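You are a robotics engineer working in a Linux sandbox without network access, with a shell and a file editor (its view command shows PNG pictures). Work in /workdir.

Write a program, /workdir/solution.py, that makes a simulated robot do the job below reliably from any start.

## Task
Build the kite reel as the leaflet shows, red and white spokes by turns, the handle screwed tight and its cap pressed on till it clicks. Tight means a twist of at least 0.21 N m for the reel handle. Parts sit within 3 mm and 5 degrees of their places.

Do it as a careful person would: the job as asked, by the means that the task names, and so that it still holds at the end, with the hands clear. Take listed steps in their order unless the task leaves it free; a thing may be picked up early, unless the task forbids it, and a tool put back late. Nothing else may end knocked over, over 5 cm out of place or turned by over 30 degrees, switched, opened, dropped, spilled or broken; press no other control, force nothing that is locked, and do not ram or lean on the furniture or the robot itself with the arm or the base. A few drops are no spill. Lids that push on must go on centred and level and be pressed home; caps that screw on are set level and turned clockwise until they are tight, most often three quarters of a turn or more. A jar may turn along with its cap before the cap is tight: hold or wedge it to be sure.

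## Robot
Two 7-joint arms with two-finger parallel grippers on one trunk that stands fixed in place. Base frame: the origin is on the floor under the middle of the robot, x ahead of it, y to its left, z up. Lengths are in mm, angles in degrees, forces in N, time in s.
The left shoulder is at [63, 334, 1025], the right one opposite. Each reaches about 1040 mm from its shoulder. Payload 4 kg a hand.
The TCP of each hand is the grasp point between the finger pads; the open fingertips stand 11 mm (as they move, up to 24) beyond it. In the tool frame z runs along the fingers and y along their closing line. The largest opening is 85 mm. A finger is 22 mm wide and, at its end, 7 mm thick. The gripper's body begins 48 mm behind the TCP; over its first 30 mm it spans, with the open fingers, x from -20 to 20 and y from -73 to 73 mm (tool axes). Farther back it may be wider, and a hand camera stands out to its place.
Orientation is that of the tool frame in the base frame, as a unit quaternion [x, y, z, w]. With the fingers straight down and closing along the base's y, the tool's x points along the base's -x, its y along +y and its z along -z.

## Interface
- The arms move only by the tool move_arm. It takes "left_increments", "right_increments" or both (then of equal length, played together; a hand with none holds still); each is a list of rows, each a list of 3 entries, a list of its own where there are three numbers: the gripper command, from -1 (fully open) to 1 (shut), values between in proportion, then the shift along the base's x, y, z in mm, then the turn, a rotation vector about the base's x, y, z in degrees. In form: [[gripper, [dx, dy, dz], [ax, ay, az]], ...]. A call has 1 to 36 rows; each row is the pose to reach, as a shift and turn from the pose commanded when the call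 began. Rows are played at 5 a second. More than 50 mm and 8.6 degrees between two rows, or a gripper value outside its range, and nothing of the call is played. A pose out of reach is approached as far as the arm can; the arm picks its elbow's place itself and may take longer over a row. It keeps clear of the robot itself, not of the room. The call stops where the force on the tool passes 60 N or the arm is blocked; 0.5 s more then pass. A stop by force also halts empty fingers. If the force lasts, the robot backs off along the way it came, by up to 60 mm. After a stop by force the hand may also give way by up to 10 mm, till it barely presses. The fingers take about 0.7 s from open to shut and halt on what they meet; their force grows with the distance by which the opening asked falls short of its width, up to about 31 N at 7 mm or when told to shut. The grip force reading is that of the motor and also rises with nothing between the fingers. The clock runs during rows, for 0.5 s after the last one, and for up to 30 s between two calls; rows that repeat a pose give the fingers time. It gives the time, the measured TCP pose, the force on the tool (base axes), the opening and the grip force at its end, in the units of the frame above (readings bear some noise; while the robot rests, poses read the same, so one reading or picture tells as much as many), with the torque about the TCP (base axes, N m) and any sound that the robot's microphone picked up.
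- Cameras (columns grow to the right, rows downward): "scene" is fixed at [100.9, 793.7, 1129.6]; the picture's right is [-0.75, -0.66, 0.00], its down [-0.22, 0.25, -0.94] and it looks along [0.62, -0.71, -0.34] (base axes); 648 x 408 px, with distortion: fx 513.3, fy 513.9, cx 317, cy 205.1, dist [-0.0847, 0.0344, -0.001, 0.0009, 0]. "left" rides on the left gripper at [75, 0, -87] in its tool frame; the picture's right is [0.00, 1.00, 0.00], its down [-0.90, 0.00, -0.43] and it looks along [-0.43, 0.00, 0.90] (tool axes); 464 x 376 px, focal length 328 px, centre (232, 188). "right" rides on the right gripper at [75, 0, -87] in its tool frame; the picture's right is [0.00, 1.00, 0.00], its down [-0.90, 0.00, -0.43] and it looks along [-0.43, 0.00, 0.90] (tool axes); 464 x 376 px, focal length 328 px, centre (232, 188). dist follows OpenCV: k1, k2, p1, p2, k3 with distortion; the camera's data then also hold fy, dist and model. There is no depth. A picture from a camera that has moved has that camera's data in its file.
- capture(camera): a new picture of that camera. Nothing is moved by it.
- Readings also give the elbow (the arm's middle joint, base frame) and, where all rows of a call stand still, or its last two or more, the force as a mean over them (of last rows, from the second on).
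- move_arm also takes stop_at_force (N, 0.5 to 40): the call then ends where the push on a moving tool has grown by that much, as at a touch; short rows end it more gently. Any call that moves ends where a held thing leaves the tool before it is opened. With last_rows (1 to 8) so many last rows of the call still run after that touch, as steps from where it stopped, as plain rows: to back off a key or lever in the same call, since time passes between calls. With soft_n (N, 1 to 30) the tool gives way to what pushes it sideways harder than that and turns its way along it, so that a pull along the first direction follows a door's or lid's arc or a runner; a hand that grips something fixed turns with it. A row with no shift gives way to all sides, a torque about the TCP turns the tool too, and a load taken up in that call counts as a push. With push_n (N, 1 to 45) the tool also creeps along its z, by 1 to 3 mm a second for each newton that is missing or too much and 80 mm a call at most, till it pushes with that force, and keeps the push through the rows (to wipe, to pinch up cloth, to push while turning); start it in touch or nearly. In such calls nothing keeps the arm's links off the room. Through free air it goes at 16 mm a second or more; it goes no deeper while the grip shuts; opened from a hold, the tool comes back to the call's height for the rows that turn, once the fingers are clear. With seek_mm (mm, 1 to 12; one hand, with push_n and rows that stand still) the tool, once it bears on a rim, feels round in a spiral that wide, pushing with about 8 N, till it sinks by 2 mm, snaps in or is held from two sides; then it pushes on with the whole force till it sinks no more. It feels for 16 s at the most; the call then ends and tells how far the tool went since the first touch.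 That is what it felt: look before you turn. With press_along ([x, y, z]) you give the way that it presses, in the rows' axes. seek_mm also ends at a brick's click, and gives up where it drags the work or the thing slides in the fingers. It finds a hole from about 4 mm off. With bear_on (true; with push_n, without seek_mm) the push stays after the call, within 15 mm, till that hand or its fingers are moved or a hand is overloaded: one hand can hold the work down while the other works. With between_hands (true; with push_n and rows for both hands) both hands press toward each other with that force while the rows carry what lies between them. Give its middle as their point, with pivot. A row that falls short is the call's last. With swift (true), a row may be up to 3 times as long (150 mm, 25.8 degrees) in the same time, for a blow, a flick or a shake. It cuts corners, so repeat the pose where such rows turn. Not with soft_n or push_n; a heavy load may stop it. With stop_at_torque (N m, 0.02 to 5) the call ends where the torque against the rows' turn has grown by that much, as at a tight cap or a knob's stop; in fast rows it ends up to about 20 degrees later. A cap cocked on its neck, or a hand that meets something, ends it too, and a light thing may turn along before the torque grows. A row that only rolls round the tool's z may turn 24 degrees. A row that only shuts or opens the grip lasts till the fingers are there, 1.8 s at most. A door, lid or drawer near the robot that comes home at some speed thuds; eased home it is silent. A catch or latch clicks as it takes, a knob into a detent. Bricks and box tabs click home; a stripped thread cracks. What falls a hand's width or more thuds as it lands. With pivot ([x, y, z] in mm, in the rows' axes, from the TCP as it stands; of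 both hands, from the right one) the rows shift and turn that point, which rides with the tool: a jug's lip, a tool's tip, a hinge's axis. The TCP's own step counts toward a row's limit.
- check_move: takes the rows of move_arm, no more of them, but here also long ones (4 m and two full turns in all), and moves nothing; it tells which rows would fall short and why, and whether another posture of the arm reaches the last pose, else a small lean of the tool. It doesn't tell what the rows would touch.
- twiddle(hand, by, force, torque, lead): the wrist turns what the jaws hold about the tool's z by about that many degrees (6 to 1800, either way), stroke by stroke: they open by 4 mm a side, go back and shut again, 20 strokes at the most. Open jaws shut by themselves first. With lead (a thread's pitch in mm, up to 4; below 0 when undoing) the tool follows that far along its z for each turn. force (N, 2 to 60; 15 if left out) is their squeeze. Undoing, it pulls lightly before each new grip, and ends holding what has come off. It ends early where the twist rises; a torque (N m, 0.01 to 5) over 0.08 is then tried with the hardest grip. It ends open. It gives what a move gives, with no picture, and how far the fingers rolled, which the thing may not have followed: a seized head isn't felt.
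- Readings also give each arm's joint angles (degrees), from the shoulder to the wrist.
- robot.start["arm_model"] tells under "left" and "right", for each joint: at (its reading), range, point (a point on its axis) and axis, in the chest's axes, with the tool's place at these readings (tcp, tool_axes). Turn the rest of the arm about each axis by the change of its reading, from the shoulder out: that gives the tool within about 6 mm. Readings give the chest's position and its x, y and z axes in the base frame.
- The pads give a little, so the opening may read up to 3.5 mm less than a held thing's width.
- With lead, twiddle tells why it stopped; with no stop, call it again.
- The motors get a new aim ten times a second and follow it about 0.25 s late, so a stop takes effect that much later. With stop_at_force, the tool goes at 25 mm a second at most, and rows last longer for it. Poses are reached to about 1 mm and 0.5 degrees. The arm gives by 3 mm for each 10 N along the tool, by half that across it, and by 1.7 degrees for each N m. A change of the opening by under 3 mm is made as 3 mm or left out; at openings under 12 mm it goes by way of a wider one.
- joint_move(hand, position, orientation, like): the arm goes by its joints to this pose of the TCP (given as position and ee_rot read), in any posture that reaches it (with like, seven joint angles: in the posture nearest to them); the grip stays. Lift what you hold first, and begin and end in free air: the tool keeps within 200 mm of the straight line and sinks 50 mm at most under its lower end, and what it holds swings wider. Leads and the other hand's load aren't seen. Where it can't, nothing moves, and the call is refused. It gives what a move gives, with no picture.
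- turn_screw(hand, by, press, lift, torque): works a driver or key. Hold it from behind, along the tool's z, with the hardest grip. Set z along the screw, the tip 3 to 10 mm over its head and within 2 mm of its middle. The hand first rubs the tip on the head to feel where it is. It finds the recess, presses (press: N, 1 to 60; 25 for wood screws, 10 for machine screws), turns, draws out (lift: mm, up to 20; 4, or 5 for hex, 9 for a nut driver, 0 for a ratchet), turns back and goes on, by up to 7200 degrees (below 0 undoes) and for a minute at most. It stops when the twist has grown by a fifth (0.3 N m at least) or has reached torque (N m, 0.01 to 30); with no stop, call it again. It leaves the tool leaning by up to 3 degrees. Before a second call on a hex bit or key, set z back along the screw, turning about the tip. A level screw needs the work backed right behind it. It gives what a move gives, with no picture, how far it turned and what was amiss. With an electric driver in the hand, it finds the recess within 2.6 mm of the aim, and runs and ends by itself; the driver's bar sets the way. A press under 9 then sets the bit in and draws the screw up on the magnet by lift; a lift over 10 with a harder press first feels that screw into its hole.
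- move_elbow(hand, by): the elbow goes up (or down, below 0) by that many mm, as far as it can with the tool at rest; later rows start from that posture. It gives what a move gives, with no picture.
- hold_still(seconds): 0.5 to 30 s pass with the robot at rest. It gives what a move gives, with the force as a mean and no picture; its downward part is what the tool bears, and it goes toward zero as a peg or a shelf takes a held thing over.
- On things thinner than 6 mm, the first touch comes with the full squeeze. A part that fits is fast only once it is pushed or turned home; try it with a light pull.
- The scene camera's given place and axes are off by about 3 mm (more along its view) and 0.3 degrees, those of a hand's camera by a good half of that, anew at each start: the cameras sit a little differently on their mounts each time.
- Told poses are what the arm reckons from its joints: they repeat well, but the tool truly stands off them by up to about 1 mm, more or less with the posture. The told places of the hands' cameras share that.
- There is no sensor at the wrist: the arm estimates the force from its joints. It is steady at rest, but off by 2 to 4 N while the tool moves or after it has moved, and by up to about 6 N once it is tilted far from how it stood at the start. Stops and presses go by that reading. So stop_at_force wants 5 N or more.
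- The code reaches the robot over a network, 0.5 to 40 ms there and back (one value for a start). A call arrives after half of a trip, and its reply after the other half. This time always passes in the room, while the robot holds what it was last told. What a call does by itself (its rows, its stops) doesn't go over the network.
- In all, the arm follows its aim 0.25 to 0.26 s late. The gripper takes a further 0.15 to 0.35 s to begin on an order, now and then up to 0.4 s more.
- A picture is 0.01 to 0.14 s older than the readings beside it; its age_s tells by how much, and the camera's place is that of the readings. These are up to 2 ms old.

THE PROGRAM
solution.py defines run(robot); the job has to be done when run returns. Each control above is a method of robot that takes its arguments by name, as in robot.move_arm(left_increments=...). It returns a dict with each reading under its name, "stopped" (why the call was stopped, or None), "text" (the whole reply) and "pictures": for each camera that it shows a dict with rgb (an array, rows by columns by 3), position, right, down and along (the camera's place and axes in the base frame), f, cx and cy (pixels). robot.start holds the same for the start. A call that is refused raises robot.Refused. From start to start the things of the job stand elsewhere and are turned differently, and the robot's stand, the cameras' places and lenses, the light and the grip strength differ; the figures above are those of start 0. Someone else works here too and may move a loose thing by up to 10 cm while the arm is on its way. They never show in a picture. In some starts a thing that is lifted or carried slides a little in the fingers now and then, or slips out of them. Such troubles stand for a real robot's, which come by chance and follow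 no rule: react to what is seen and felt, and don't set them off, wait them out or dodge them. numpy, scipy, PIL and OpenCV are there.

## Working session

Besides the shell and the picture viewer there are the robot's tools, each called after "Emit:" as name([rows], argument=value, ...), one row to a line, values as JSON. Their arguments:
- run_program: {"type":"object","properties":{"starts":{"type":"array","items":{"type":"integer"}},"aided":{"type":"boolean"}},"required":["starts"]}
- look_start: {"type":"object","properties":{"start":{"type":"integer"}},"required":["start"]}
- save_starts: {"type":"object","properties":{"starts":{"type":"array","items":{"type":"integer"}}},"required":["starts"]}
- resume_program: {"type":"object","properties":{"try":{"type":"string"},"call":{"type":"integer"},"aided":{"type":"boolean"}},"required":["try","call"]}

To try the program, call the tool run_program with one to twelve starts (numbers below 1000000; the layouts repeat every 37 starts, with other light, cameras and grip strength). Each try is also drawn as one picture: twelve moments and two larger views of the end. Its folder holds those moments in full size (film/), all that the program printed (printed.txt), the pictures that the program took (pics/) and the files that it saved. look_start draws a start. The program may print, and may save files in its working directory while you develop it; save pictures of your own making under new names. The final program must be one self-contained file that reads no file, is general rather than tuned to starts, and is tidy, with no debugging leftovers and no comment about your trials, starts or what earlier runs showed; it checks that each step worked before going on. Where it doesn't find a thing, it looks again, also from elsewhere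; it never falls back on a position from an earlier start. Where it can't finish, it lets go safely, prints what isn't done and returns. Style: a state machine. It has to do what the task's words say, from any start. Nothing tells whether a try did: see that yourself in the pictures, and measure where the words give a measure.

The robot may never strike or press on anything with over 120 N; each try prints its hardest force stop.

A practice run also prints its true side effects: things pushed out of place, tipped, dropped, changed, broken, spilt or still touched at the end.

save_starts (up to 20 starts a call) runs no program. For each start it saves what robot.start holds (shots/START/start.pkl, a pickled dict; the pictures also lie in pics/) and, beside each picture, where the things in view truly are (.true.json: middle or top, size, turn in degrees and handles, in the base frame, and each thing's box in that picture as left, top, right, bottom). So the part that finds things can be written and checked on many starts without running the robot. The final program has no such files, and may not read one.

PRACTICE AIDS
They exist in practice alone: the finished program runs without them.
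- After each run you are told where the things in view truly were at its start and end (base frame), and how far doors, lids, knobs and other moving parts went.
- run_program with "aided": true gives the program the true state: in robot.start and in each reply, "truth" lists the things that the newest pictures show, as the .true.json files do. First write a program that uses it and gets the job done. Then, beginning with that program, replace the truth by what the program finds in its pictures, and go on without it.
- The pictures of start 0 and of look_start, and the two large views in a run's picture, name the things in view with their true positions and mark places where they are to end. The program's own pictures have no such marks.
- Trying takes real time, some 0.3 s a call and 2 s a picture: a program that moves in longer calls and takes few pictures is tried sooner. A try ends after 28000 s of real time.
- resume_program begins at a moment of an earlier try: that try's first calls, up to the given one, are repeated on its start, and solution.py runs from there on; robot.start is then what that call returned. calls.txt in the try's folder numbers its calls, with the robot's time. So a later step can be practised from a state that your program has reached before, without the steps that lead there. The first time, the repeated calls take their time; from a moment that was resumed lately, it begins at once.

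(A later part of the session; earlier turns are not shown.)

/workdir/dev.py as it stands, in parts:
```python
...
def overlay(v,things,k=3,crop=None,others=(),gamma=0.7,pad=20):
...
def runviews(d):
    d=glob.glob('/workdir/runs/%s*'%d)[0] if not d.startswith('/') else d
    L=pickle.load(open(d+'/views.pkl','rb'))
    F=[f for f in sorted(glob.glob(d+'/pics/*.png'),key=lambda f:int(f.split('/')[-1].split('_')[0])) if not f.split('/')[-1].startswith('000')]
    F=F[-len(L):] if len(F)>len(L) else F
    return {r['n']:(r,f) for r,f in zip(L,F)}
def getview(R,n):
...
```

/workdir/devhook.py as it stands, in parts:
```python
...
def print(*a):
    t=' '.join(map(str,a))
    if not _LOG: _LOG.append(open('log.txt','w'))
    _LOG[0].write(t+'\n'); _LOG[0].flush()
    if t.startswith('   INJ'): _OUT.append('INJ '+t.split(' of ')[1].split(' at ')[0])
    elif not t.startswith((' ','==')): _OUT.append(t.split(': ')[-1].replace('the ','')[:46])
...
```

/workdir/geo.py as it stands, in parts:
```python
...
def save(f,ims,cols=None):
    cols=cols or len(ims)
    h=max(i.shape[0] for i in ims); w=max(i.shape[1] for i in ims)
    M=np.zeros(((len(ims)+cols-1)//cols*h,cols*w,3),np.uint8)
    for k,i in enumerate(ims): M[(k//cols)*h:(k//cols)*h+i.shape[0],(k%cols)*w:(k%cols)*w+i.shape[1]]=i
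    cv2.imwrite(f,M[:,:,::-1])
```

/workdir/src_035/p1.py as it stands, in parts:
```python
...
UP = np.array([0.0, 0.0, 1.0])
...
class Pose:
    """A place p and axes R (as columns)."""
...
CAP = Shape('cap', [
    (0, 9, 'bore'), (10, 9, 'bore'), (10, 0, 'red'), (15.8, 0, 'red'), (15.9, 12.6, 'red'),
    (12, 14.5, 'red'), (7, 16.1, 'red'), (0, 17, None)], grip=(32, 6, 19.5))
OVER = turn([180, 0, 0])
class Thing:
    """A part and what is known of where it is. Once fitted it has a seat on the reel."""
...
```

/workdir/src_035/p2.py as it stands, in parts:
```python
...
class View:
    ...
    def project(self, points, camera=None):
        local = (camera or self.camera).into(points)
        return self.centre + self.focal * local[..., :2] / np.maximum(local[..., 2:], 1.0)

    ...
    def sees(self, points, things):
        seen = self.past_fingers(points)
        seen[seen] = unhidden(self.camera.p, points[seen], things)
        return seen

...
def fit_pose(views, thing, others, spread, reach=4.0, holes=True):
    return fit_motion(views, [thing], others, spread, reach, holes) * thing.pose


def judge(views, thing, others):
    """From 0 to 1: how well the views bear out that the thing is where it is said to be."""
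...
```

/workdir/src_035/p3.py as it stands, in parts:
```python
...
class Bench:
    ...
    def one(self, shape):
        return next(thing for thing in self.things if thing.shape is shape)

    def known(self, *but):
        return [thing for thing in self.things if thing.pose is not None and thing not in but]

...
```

```bash
cd /workdir && grep -n "INJ\|slipped" runs/035_start180/log.txt | cut -c1-150; awk '/== handle tight/{p=1} p' runs/035_start180/log.txt | cut -c1-200 | head -110
```

```text
8:   INJECTED drop of hub at [711.8, 245.8, 831.7] row 1
10:hub: the hub slipped out of the left hand
168:   INJECTED drop of cap at [647.3, 139.3, 1003.7] row 9
170:cap set on: the cap slipped out of the left hand
== handle tight #403 t=666 real=1469
   #412 stay {'push_n': 28.0, 'bear_on': True, 'press_along': [0, 0, -1]} [659.1  56.3 859.3] F [-9.  -7.6 27.9]
   #412 hold_reel [659.1  56.3 859.3] F [-9.  -7.6 27.9]
   #413 grip_handle J7 -87 grip 32.8
   #414 twist (41, 6.0, 0.29) True J7 -79 T -0.11
   #415 twist (35, 6.0, 0.48) True J7 -64 T -0.15
   #417 follow_reel True 0.76 [646.8 138.1 743.9] -66.0 err[-0.2  1.1 -0.6] lean 0.0/0 spin -0.0
   #417 seat_miss handle 0.35 -0.4
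   #417 handle_height -0.4 0.6 free 0.08 [(114.0, [647.0, 137.0, 813.0]), (52.0, [647.0, 137.0, 917.0])]
   #420 grip_handle J7 -131 grip 32.3
   #421 twist (41, 6.0, 0.29) True J7 -128 T 0.00
   #422 twist (35, 6.0, 0.48) True J7 -114 T -0.20
   #424 follow_reel True 0.79 [647.4 139.  744. ] -65.9 err[-0.6  1.  -0.5] lean 0.0/0 spin 0.1
   #424 seat_miss handle 0.21 -0.5
   #424 handle_height -0.5 0.1 free 0.06 [(114.0, [648.0, 138.0, 813.0]), (46.0, [648.0, 137.0, 917.0])]
== cap set on #429 t=714 real=1666
   #437 study cap err[-0.   0.1  0.5] lean 0.0/0
   #444 pick right cap at [ 553.6 -306.8  769.6] tilt 0 J7 -2 gap 31.6 hold [-0.1  0.  25. ] err[0.4 0.2 0.1] lean 0.1/0
   #446 measure_hold judge 0.56 -> 0.56 turn 0.0 hold [-0.1  0.  25. ] err[ 0.5 -0.1  0.1] lean 0.4/0
   #450 put_down [550.7 -24.4 769.7] [550.4 -24.9 744. ]
   #450 study cap err[0.5 0.6 0.5] lean 0.0/0
   #460 pick left cap at [550.3 -24.3 769.4] tilt 0 J7 10 gap 31.3 hold [ 0.1  0.  24.5] err[0.4 0.6 0.4] lean 0.0/0
   INJECTED drop of cap at [647.3, 139.3, 1003.7] row 9
      #462 the held thing left the tool
cap set on: the cap slipped out of the left hand
== cap set on #463 t=782 real=1797
   #465 follow_reel True 0.73 [647.5 139.2 744. ] -67.9 err[-0.5  1.2 -0.5] lean 0.0/0 spin -1.9
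   #465 seat_miss cap 0.04 inf
   #467 follow_reel True 0.72 [647.6 138.9 744. ] -67.9 err[-0.4  0.9 -0.5] lean 0.0/0 spin -1.9
   #467 seat_miss cap 0.04 inf
   #472 spot cap err[-0.5 -1.   1.1] lean 100.7/86
   #477 study cap err[-0.  -0.1  1.7] lean 109.8/86
   #485 pick left cap at [612.5  95.2 866.8] tilt 38 J7 75 gap 30.7 hold [-4.4 -0.  21.3] err[-2.5 -2.4  0.5] lean 98.0/87
      #486 left hand would fall short: row 27, 28, 29 (row 27: joint 6, 7 at its end (1 is at the shoulder); short by 1.0 mm and 82.0 degrees; another posture of the arm reaches the last pose)
      #488 joint_move
   #490 measure_hold judge 0.17 -> 0.81 turn 0.2 hold [-2.3 -0.7 22.7] err[0.6 1.8 5.1] lean 0.3/175
the cap stays 12.9 mm too high
   #494 measure_hold judge 0.86 -> 0.86 turn 0.0 hold [-2.3 -0.7 22.7] err[0.1 1.5 5.3] lean 0.3/176
   #496 measure_hold judge 0.74 -> 0.74 turn 0.0 hold [-2.3 -0.7 22.7] err[0.6 1.7 5.4] lean 0.4/176
   #499 stay {'push_n': 12.0, 'seek_mm': 4.0, 'press_along': [0, 0, -1]} [644.8 119.  985. ] F [ 1.7 -2.7  6.7]
the cap stays 12.2 mm too high
   #501 measure_hold judge 0.72 -> 0.72 turn 0.0 hold [-2.3 -0.7 22.7] err[0.1 1.7 5. ] lean 0.6/176
   #503 measure_hold judge 0.71 -> 0.71 turn 0.0 hold [-2.3 -0.7 22.7] err[-0.4  1.3  4.5] lean 0.1/176
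   #508 stay {'push_n': 12.0, 'seek_mm': 4.0, 'press_along': [0, 0, -1]} [648.6 120.1 985.1] F [1.5 2.8 6.7]
the cap stays 12.3 mm too high
   #510 measure_hold judge 0.78 -> 0.78 turn 0.0 hold [-2.3 -0.7 22.7] err[-0.3  1.7  4.7] lean 0.7/176
   #512 measure_hold judge 0.81 -> 0.81 turn 0.0 hold [-2.3 -0.7 22.7] err[0.8 1.9 4.6] lean 0.2/177
   #516 put_down [541.8  -6.1 765.4] [550.4  11.1 753. ]
cap set on: the cap does not go home
== cap set on #517 t=897 real=2104
   #517 study cap err[-0.6  1.3  0.5] lean 0.0/180
   #524 follow cap 0.45 err[-2.9  1.3  1.2] lean 0.0/180
   #525 pick left cap at [548.2  10.8 769.6] tilt 0 J7 -55 gap 31.6 hold [-0.   0.  24.9] err[-2.9  0.8  0.2] lean 0.1/180
   #527 measure_hold judge 0.37 -> 0.37 turn 0.0 hold [-0.   0.  24.9] err[-1.9  0.9  0.9] lean 0.2/180
   #527 follow_reel True 0.84 [649.8 138.3 743.4] -67.0 err[-0.2  1.3 -1.1] lean 0.0/0 spin -2.0
the cap stays 8.1 mm too high
   #533 measure_hold judge 0.44 -> 0.44 turn 0.0 hold [-0.   0.  24.9] err[-1.5  1.1  1.1] lean 0.3/180
   #533 follow_reel True 0.84 [649.8 138.1 743.7] -65.2 err[-0.2  1.1 -0.8] lean 0.0/0 spin -0.2
   #535 measure_hold judge 0.45 -> 0.67 turn 0.1 hold [ 1.5 -0.8 22.3] err[-0.5  1.2  2.9] lean 0.3/180
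   #535 follow_reel True 0.85 [649.8 138.4 743.8] -63.0 err[-0.2  1.4 -0.7] lean 0.0/0 spin 2.0
   #542 stay {'push_n': 12.0, 'seek_mm': 4.0, 'press_along': [0, 0, -1]} [647.3 137.6 991.9] F [2.9 0.4 7.3]
the cap stays 10.3 mm too high
   #544 measure_hold judge 0.59 -> 0.59 turn 0.0 hold [ 1.5 -0.8 22.3] err[-0.7  0.8  3.4] lean 0.5/180
   #544 follow_reel True 0.83 [650.  138.2 743.8] -67.1 err[-0.   1.2 -0.7] lean 0.0/0 spin -2.1
   #546 measure_hold judge 0.66 -> 0.66 turn 0.0 hold [ 1.5 -0.8 22.3] err[-0.4  1.1  3.2] lean 0.2/180
   #546 follow_reel True 0.85 [649.8 138.4 743.6] -67.1 err[-0.2  1.4 -0.9] lean 0.0/0 spin -2.1
   #552 stay {'push_n': 12.0, 'seek_mm': 4.0, 'press_along': [0, 0, -1]} [647.6 136.8 991.9] F [2.8 1.2 6.5]
the cap stays 10.5 mm too high
   #554 measure_hold judge 0.42 -> 0.42 turn 0.0 hold [ 1.5 -0.8 22.3] err[-0.6  1.3  3.1] lean 0.2/180
   #554 follow_reel True 0.84 [649.9 138.1 743.7] -62.9 err[-0.1  1.1 -0.8] lean 0.0/0 spin 2.1
   #557 measure_hold judge 0.37 -> 0.62 turn 0.3 hold [ 3.   0.2 21. ] err[ 0.2 -0.8  4.8] lean 0.3/180
   #561 put_down [551.3  13.8 769.5] [550.4  11.1 744. ]
cap set on: the cap does not go home
== cap set on #562 t=988 real=2413
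   #562 study cap err[-0.5 -1.   0.5] lean 0.0/180
   #569 follow cap 0.49 err[-3.   0.5  1.2] lean 0.0/180
   #571 pick left cap at [547.8  12.7 769.9] tilt 0 J7 -48 gap 31.9 hold [ 0.1  0.  25.2] err[-3.   0.7  0.2] lean 0.0/178
   #573 measure_hold judge 0.46 -> 0.46 turn 0.0 hold [ 0.1  0.  25.2] err[-2.2  1.2 -0.2] lean 0.3/178
   #573 follow_reel True 0.85 [650.  138.  743.7] -67.0 err[ 0.   1.  -0.8] lean 0.0/0 spin -2.0
the cap stays 7.8 mm too high
   #581 measure_hold judge 0.41 -> 0.60 turn 0.1 hold [ 2.  -0.8 22.6] err[-0.3  0.8  2.6] lean 0.3/178
   #581 follow_reel True 0.85 [650.  138.4 743.8] -67.0 err[ 0.   1.4 -0.7] lean 0.0/0 spin -2.0
   #583 measure_hold judge 0.58 -> 0.58 turn 0.0 hold [ 2.  -0.8 22.6] err[-0.3  0.9  2.8] lean 0.3/178
   #583 follow_reel True 0.82 [649.9 137.9 743.7] -67.1 err[-0.1  0.9 -0.8] lean 0.0/0 spin -2.1
   #590 stay {'push_n': 12.0, 'seek_mm': 4.0, 'press_along': [0, 0, -1]} [646.8 137.  991.9] F [1.5 1.8 7.8]
the cap stays 10.1 mm too high
   #592 measure_hold judge 0.58 -> 0.58 turn 0.0 hold [ 2.  -0.8 22.6] err[-0.6  1.7  3.3] lean 0.1/178
   #592 follow_reel True 0.84 [650.1 138.4 743.8] -67.0 err[ 0.1  1.4 -0.7] lean 0.0/0 spin -2.0
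   #594 measure_hold judge 0.63 -> 0.63 turn 0.0 hold [ 2.  -0.8 22.6] err[0.1 1.  3. ] lean 0.1/178
   #594 follow_reel True 0.82 [650.3 138.2 743.7] -67.0 err[ 0.3  1.2 -0.8] lean 0.0/0 spin -2.0
   #601 stay {'push_n': 12.0, 'seek_mm': 4.0, 'press_along': [0, 0, -1]} [647.3 137.3 991.7] F [2.6 2.6 8.1]
the cap stays 9.9 mm too high
   #603 measure_hold judge 0.57 -> 0.57 turn 0.0 hold [ 2.  -0.8 22.6] err[-0.7  0.9  3.4] lean 0.1/178
   #603 follow_reel True 0.82 [650.1 138.5 743.4] -67.0 err[ 0.1  1.5 -1.1] lean 0.0/0 spin -2.0
   #606 measure_hold judge 0.41 -> 0.62 turn 0.3 hold [ 3.4  0.1 20.6] err[-0.2 -0.1  5. ] lean 0.5/178
   #610 put_down [551.8  14.  769.6] [550.4  11.1 744. ]
cap set on: the cap does not go home
== cap set on #611 t=1082 real=2710
   #611 study cap err[-0.1 -0.3  0.5] lean 0.0/180
   #618 follow cap 0.42 err[-2.7  1.1  1.2] lean 0.0/180
   #619 pick left cap at [547.6  13.2 769.7] tilt 0 J7 -41 gap 31.6 hold [ 0.8  0.  25. ] err[-2.7  0.2  0.2] lean 0.1/180
   #621 measure_hold judge 0.33 -> 0.33 turn 0.0 hold [ 0.8  0.  25. ] err[-1.5  1.2  0.3] lean 0.2/180
   #621 follow_reel True 0.83 [650.1 138.4 743.6] -62.7 err[ 0.1  1.4 -0.9] lean 0.0/0 spin 2.3
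the cap stays 7.9 mm too high
   #630 measure_hold judge 0.35 -> 0.65 turn 0.2 hold [ 2.5 -0.9 22.5] err[0.1 1.2 3.4] lean 0.6/179
   #630 follow_reel True 0.84 [650.2 138.4 743.6] -67.0 err[ 0.2  1.4 -0.9] lean 0.0/0 spin -2.0
   #632 measure_hold judge 0.64 -> 0.64 turn 0.0 hold [ 2.5 -0.9 22.5] err[-0.1  1.9  2.6] lean 0.1/180
   #632 follow_reel True 0.86 [650.  138.3 743.5] -66.9 err[ 0.   1.3 -1. ] lean 0.0/0 spin -1.9
   #639 stay {'push_n': 12.0, 'seek_mm': 4.0, 'press_along': [0, 0, -1]} [646.4 138.  991.7] F [2.5 1.9 8.2]
the cap stays 10.2 mm too high
```

```bash
cd /workdir && grep -B12 -A3 "reel has been moved" runs/035_start175/log.txt | cut -c1-200; grep -c "" /dev/null; grep -H "has been moved\|has moved\|not to be seen\|not where\|not between" runs/02[6-9]*/printed.txt runs/03[0-3]*/printed.txt runs/03[45]*/log.txt | sort | uniq -c | cut -c1-160
```

```text
== survey #0 t=0 real=0
   #30 calibrate right [-0.3  0.1  0.3] [-0.21, -0.09, -0.03] err[ 1.  -0.4 -0.3] lean 0.0/0 spin -0.1
   #43 calibrate left [-0.  -1.3 -1.4] [-0.07, -0.03, -0.01] err[-0.3 -0.  -0.5] lean 0.0/0 spin 0.1
== disc with axle #43 t=93 real=214
== hub #43 t=93 real=214
   #43 study hub err[ 0.2 -0.3  0.7] lean 0.0/0
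   #51 pick left hub at [573.2 238.  814. ] tilt 0 J7 -34 gap 29.4 hold [ 1.4 -0.  69.6] err[ 1.2 -0.1  0.1] lean 0.2/1
   #53 measure_hold judge 0.42 -> 0.84 turn 0.9 hold [ 0.4  0.2 69.9] err[-0.2 -0.3  0.3] lean 1.0/1
   #53 follow_reel False 0.01 [635.7 114.  744. ] -28.9 err[-68.3  -4.   -0.5] lean 0.0/0 spin 3.1
   #53 follow_reel True 0.87 [704.3 118.4 744.1] -30.9 err[ 0.3  0.4 -0.4] lean 0.0/0 spin 1.1
hub: the reel has been moved
== hub #53 t=108 real=259
== disc with axle #53 t=108 real=259
   #55 measure_hold judge 0.70 -> 0.70 turn 0.0 hold [ 0.4  0.2 69.9] err[-0.1 -0.1  0.4] lean 0.1/0
0
      2 runs/027_start42/printed.txt:drilled disc: the drilled disc was not where it had been seen
      3 runs/027_start83/printed.txt:hub: the reel is not to be seen
      1 runs/032_start47/printed.txt:hub: the reel has been moved
      3 runs/032_start51/printed.txt:brass collar: the brass collar is not between the fingers
      1 runs/032_start52/printed.txt:drilled disc: the drilled disc was not where it had been seen
      1 runs/033_start107/printed.txt:white spoke 3: the white spoke was not where it had been seen
      1 runs/033_start75/printed.txt:ball bearing: the ball bearing was not where it had been seen
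      1 runs/033_start75/printed.txt:red spoke 3: the red spoke was not where it had been seen
     10 runs/033_start77/printed.txt:ball bearing: the ball bearing is not between the fingers
      1 runs/033_start77/printed.txt:ball bearing: the ball bearing was not where it had been seen
      1 runs/033_start78/printed.txt:hub: the reel has been moved
      1 runs/033_start82/printed.txt:hub: the reel has been moved
      1 runs/033_start87/printed.txt:red spoke 2: the red spoke was not where it had been seen
      1 runs/034_start109/log.txt:cap set on: the cap was not where it had been seen
      1 runs/035_start153/log.txt:red spoke 1: the red spoke was not where it had been seen
      1 runs/035_start153/log.txt:white spoke 2: the white spoke is not between the fingers
      1 runs/035_start172/log.txt:red spoke 3: the red spoke was not where it had been seen
      1 runs/035_start172/log.txt:white spoke 2: the reel is not to be seen
     11 runs/035_start174/log.txt:white spoke 1: the white spoke was not where it had been seen
      1 runs/035_start175/log.txt:hub: the reel has been moved
      8 runs/035_start175/log.txt:white spoke 2: the white spoke was not where it had been seen
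      2 runs/035_start177/log.txt:white spoke 2: the white spoke was not where it had been seen
      1 runs/035_start184/log.txt:hub: the hub is not between the fingers
      6 runs/035_start184/log.txt:hub: the hub was not where it had been seen
```

```bash
cd /workdir && sed -n 25,40p geo.py; cat > t3.py <<'E'
exec(open('dev.py').read())
def crop(v,p,half=50,k=4,things=()):
    c=v.project(np.array(p,float)); im=overlay(v,things,k) if things else cv2.resize((255*(v.raw/255.)**.7).astype(np.uint8),None,fx=k,fy=k,interpolation=cv2.INTER_CUBIC)
    im=np.pad(im,((half*k,)*2,(half*k,)*2,(0,0))); x,y=np.clip(c*k,0,[464*k,376*k]).astype(int)
    return im[y:y+2*half*k,x:x+2*half*k]
if __name__=='__main__':
  R=runviews('035_start180'); print([n for n in R if 460<n<530])
  ims=[]
  for n in (470,472,475,477,481,484,490,520,523,527):
    n=min(R,key=lambda m:abs(m-n)); v,b=getview(R,n); T=[x for x in v.rec['truth'] if x['name']=='handle cap']
    print(n,T and (T[0]['centre'],T[0]['tilt']))
    if T: ims.append(crop(v,T[0]['centre'],45,3))
  save('v/a.png',ims,5)
E
python3 t3.py
```

```text
        if 0<=q<n:
            im[q,::3]=(0,255,0) if k else (255,0,255); im[::3,q]=(0,255,0) if k else (255,0,255)
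    return im
def save(f,ims,cols=None):
    cols=cols or len(ims)
    h=max(i.shape[0] for i in ims); w=max(i.shape[1] for i in ims)
    M=np.zeros(((len(ims)+cols-1)//cols*h,cols*w,3),np.uint8)
    for k,i in enumerate(ims): M[(k//cols)*h:(k//cols)*h+i.shape[0],(k%cols)*w:(k%cols)*w+i.shape[1]]=i
    cv2.imwrite(f,M[:,:,::-1])
[465, 467, 470, 472, 475, 477, 481, 484, 490, 494, 496, 501, 503, 510, 512, 521, 524, 527]
470 ([620.0, 104.0, 851.0], 86)
472 ([620.0, 104.0, 851.0], 86)
475 ([620.0, 104.0, 851.0], 86)
477 ([620.0, 104.0, 851.0], 86)
481 ([620.0, 104.0, 851.0], 86)
484 ([620.0, 104.0, 851.0], 86)
490 ([647.0, 139.0, 991.0], 175)
521 ([551.0, 9.0, 752.0], 180)
524 ([551.0, 9.0, 752.0], 180)
527 ([650.0, 138.0, 987.0], 180)
```

View /workdir/v/a.png

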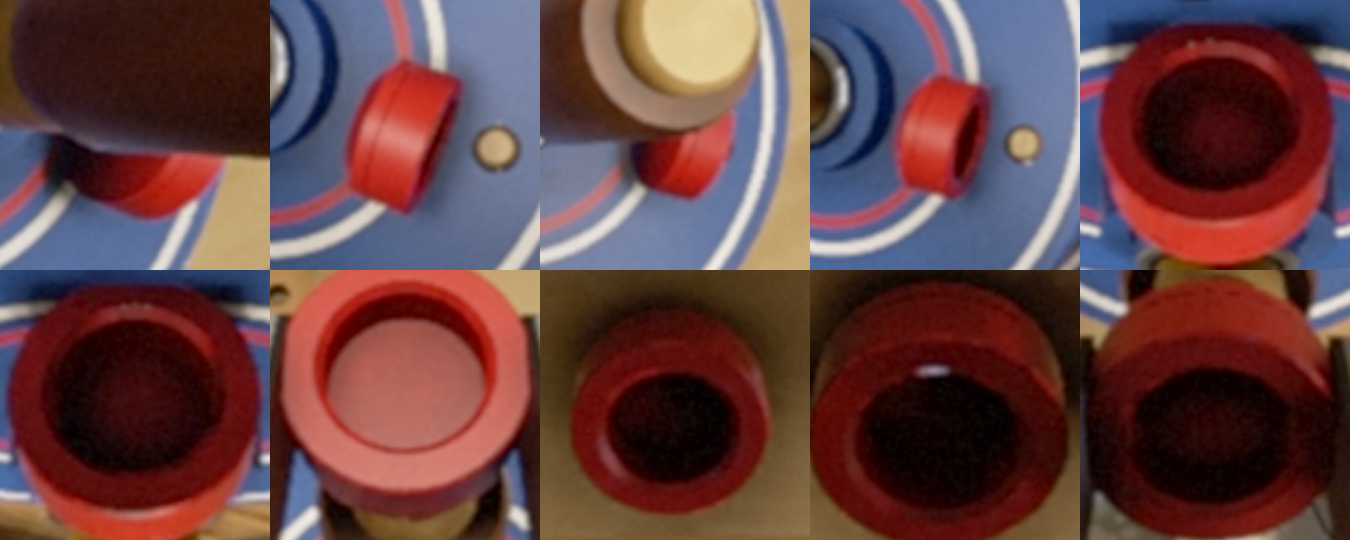

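```bash
cd /workdir && cat > t4.py <<'E'
exec(open('dev.py').read())
for d in sorted(glob.glob('runs/03[2-5]_start*')):
    try: R=runviews(d.split('/')[1])
    except Exception as e: continue
    out=[]
    for n,(r,f) in R.items():
        if r['things'][9] is None or r['load'] is not None or r['seats'][9]: continue
        T=[x for x in r['truth'] if x['name']=='handle cap']
        if not T: continue
        v,b=getview(R,n); t=b.one(CAP); others=b.known(t)
        if np.linalg.norm(t.middle-T[0]['centre'])>6 or v.sees(t.skin,others).mean()<0.7 or np.linalg.norm(v.camera.p-t.middle)>330: continue
        sc=[]
        for pose in (t.pose,t.pose*Pose(UP*CAP.height,OVER)):
            m=Thing(CAP,pose); lean=.1 if min(m.lean,180-m.lean)<1 else 8
            for span in (8,3): m.pose=fit_pose([v],m,others,[5,5,.3,lean,lean,lean],span)
            sc.append(judge([v],m,others))
        out.append('%d[%d|%.0f d%.0f] %.2f/%.2f'%(n,T[0]['tilt'],t.lean,np.linalg.norm(v.camera.p-t.middle),*sc))
        if len(out)>9: break
    print(d[5:],'  '.join(out),flush=True)
E
python3 t4.py
```

```text
032_start47 275[24|25 d294] 0.70/0.51  277[24|25 d288] 0.79/0.54  281[24|25 d194] 0.84/0.40  392[24|25 d263] 0.77/0.52  394[24|25 d263] 0.82/0.52  397[24|24 d160] 0.85/0.57  400[24|23 d129] 0.60/0.23  417[0|0 d154] 0.77/0.54  420[0|0 d129] 0.72/0.45
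032_start51 281[0|0 d297] 0.82/0.55  283[0|0 d268] 0.71/0.58  287[0|0 d194] 0.85/0.56  290[0|0 d162] 0.88/0.39  397[0|0 d266] 0.84/0.60  399[0|0 d267] 0.74/0.55  402[0|0 d156] 0.82/0.45  405[0|0 d131] 0.82/0.32  418[0|0 d155] 0.90/0.20  421[0|0 d130] 0.88/0.47
032_start52 384[0|0 d157] 0.87/0.60  387[0|0 d129] 0.89/0.51
032_start56 266[0|0 d288] 0.79/0.56  268[0|0 d301] 0.78/0.56  401[0|0 d157] 0.87/0.48  404[0|0 d131] 0.86/0.31  420[0|0 d152] 0.91/0.60  423[0|0 d126] 0.92/0.48
032_start57 24[0|0 d316] 0.87/0.65  30[0|0 d329] 0.79/0.54  270[0|0 d284] 0.85/0.60  373[0|0 d154] 0.88/0.58  376[0|0 d126] 0.87/0.56
032_start59 255[0|0 d294] 0.85/0.60  257[0|0 d291] 0.86/0.63  261[0|0 d197] 0.87/0.58  371[0|0 d262] 0.88/0.67  373[0|0 d262] 0.89/0.65  376[0|0 d153] 0.88/0.59  379[0|0 d128] 0.83/0.41  392[0|0 d154] 0.91/0.61  395[0|0 d126] 0.92/0.57
032_start62 264[0|0 d289] 0.84/0.58  266[0|0 d294] 0.78/0.57  379[0|0 d154] 0.92/0.54  382[0|0 d128] 0.92/0.36  399[0|0 d154] 0.90/0.42  402[0|0 d130] 0.86/0.34
032_start67 
033_start104 314[0|0 d266] 0.83/0.58  316[0|0 d303] 0.77/0.58  320[0|0 d195] 0.87/0.59  333[0|0 d264] 0.79/0.57  335[0|0 d297] 0.77/0.55  393[0|0 d263] 0.76/0.56  395[0|0 d297] 0.77/0.57  453[0|0 d263] 0.79/0.59  455[0|0 d298] 0.78/0.56  513[0|0 d263] 0.75/0.55
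033_start107 
033_start109 
033_start75 404[0|0 d283] 0.70/0.47  406[0|0 d266] 0.83/0.61  409[0|0 d180] 0.71/0.44  524[0|0 d260] 0.86/0.58  526[0|0 d259] 0.86/0.59  529[0|0 d150] 0.84/0.45  532[0|0 d124] 0.84/0.32  545[0|0 d156] 0.86/0.57  548[0|0 d131] 0.83/0.37  562[0|2 d265] 0.83/0.65
033_start77 
033_start78 
033_start81 
033_start82 
033_start85 23[0|0 d313] 0.86/0.63  29[0|0 d322] 0.83/0.58  380[0|0 d241] 0.88/0.54  382[0|0 d318] 0.82/0.62  520[0|0 d154] 0.88/0.57  523[0|0 d127] 0.90/0.51  540[0|0 d155] 0.91/0.58  543[0|0 d127] 0.90/0.47
033_start86 
033_start87 393[0|0 d299] 0.88/0.62  395[0|0 d276] 0.88/0.66  533[0|0 d263] 0.87/0.62  535[0|0 d263] 0.86/0.61  538[0|0 d153] 0.94/0.64  541[0|0 d127] 0.90/0.40  554[0|0 d152] 0.88/0.20  557[0|0 d126] 0.85/0.34  570[0|0 d209] 0.89/0.59  573[0|0 d126] 0.77/0.49
033_start90 
034_start109 398[0|0 d159] 0.85/0.54  401[0|0 d130] 0.79/0.48
035_start153 426[22|21 d326] 0.74/0.54  428[22|21 d293] 0.74/0.51  590[22|21 d266] 0.84/0.57  592[22|21 d266] 0.76/0.45  596[22|24 d148] 0.78/0.43  599[22|22 d130] 0.84/0.32  612[0|0 d265] 0.84/0.61  614[0|0 d266] 0.83/0.57  617[0|0 d155] 0.85/0.56  620[0|0 d130] 0.87/0.32
035_start165 349[0|0 d288] 0.81/0.53  351[0|0 d265] 0.81/0.55  474[0|0 d263] 0.84/0.57  476[0|0 d262] 0.86/0.57  479[0|0 d153] 0.87/0.55  482[0|0 d126] 0.84/0.32  496[0|0 d157] 0.90/0.58  499[0|0 d129] 0.89/0.61
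035_start169 309[0|0 d291] 0.85/0.56  376[0|0 d255] 0.76/0.53  378[0|0 d303] 0.86/0.63  381[0|0 d186] 0.82/0.61  384[0|0 d150] 0.88/0.59  495[0|0 d262] 0.86/0.64  497[0|0 d263] 0.87/0.62  502[0|0 d156] 0.85/0.54  505[0|0 d128] 0.87/0.59
035_start171 254[0|0 d249] 0.78/0.51  256[0|0 d306] 0.80/0.59  299[0|0 d291] 0.71/0.55  305[0|0 d249] 0.90/0.60  390[0|0 d158] 0.89/0.59  393[0|0 d129] 0.94/0.62
035_start172 
035_start174 
035_start175 
035_start177 
035_start179 
035_start180 296[0|0 d311] 0.84/0.58  298[0|0 d269] 0.83/0.62  435[0|0 d267] 0.86/0.65  437[0|0 d267] 0.86/0.60  440[0|0 d157] 0.89/0.60  443[0|0 d132] 0.91/0.41  456[0|0 d156] 0.88/0.58  459[0|0 d130] 0.83/0.52  477[86|101 d265] 0.58/0.66  481[86|110 d140] 0.90/0.72
035_start182 294[0|0 d277] 0.85/0.60  296[0|0 d281] 0.83/0.58  300[0|0 d225] 0.64/0.48  303[0|0 d211] 0.65/0.47  414[0|0 d263] 0.82/0.62  416[0|0 d261] 0.86/0.62  421[0|0 d160] 0.92/0.60  424[0|0 d132] 0.92/0.64  442[0|0 d157] 0.88/0.54  445[0|0 d131] 0.83/0.37
035_start184 
```

```bash
cd /workdir && cat > t5.py <<'E'
exec(open('t3.py').read().split("\nif __name__")[0])
ims=[]
for run,ns,p in (('035_start179',(190,192),(667,227,753)),('035_start174',(180,182),(700,160,753)),('035_start184',(76,78),(600,160,753))):
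  R=runviews(run)
  for n in ns:
    n=min(R,key=lambda m:abs(m-n)); v,b=getview(R,n); ims.append(cv2.resize((255*(v.raw/255.)**.7).astype(np.uint8),None,fx=1.3,fy=1.3))
save('v/a.png',ims,2)
E
python3 t5.py
```

```text
(no output)
```

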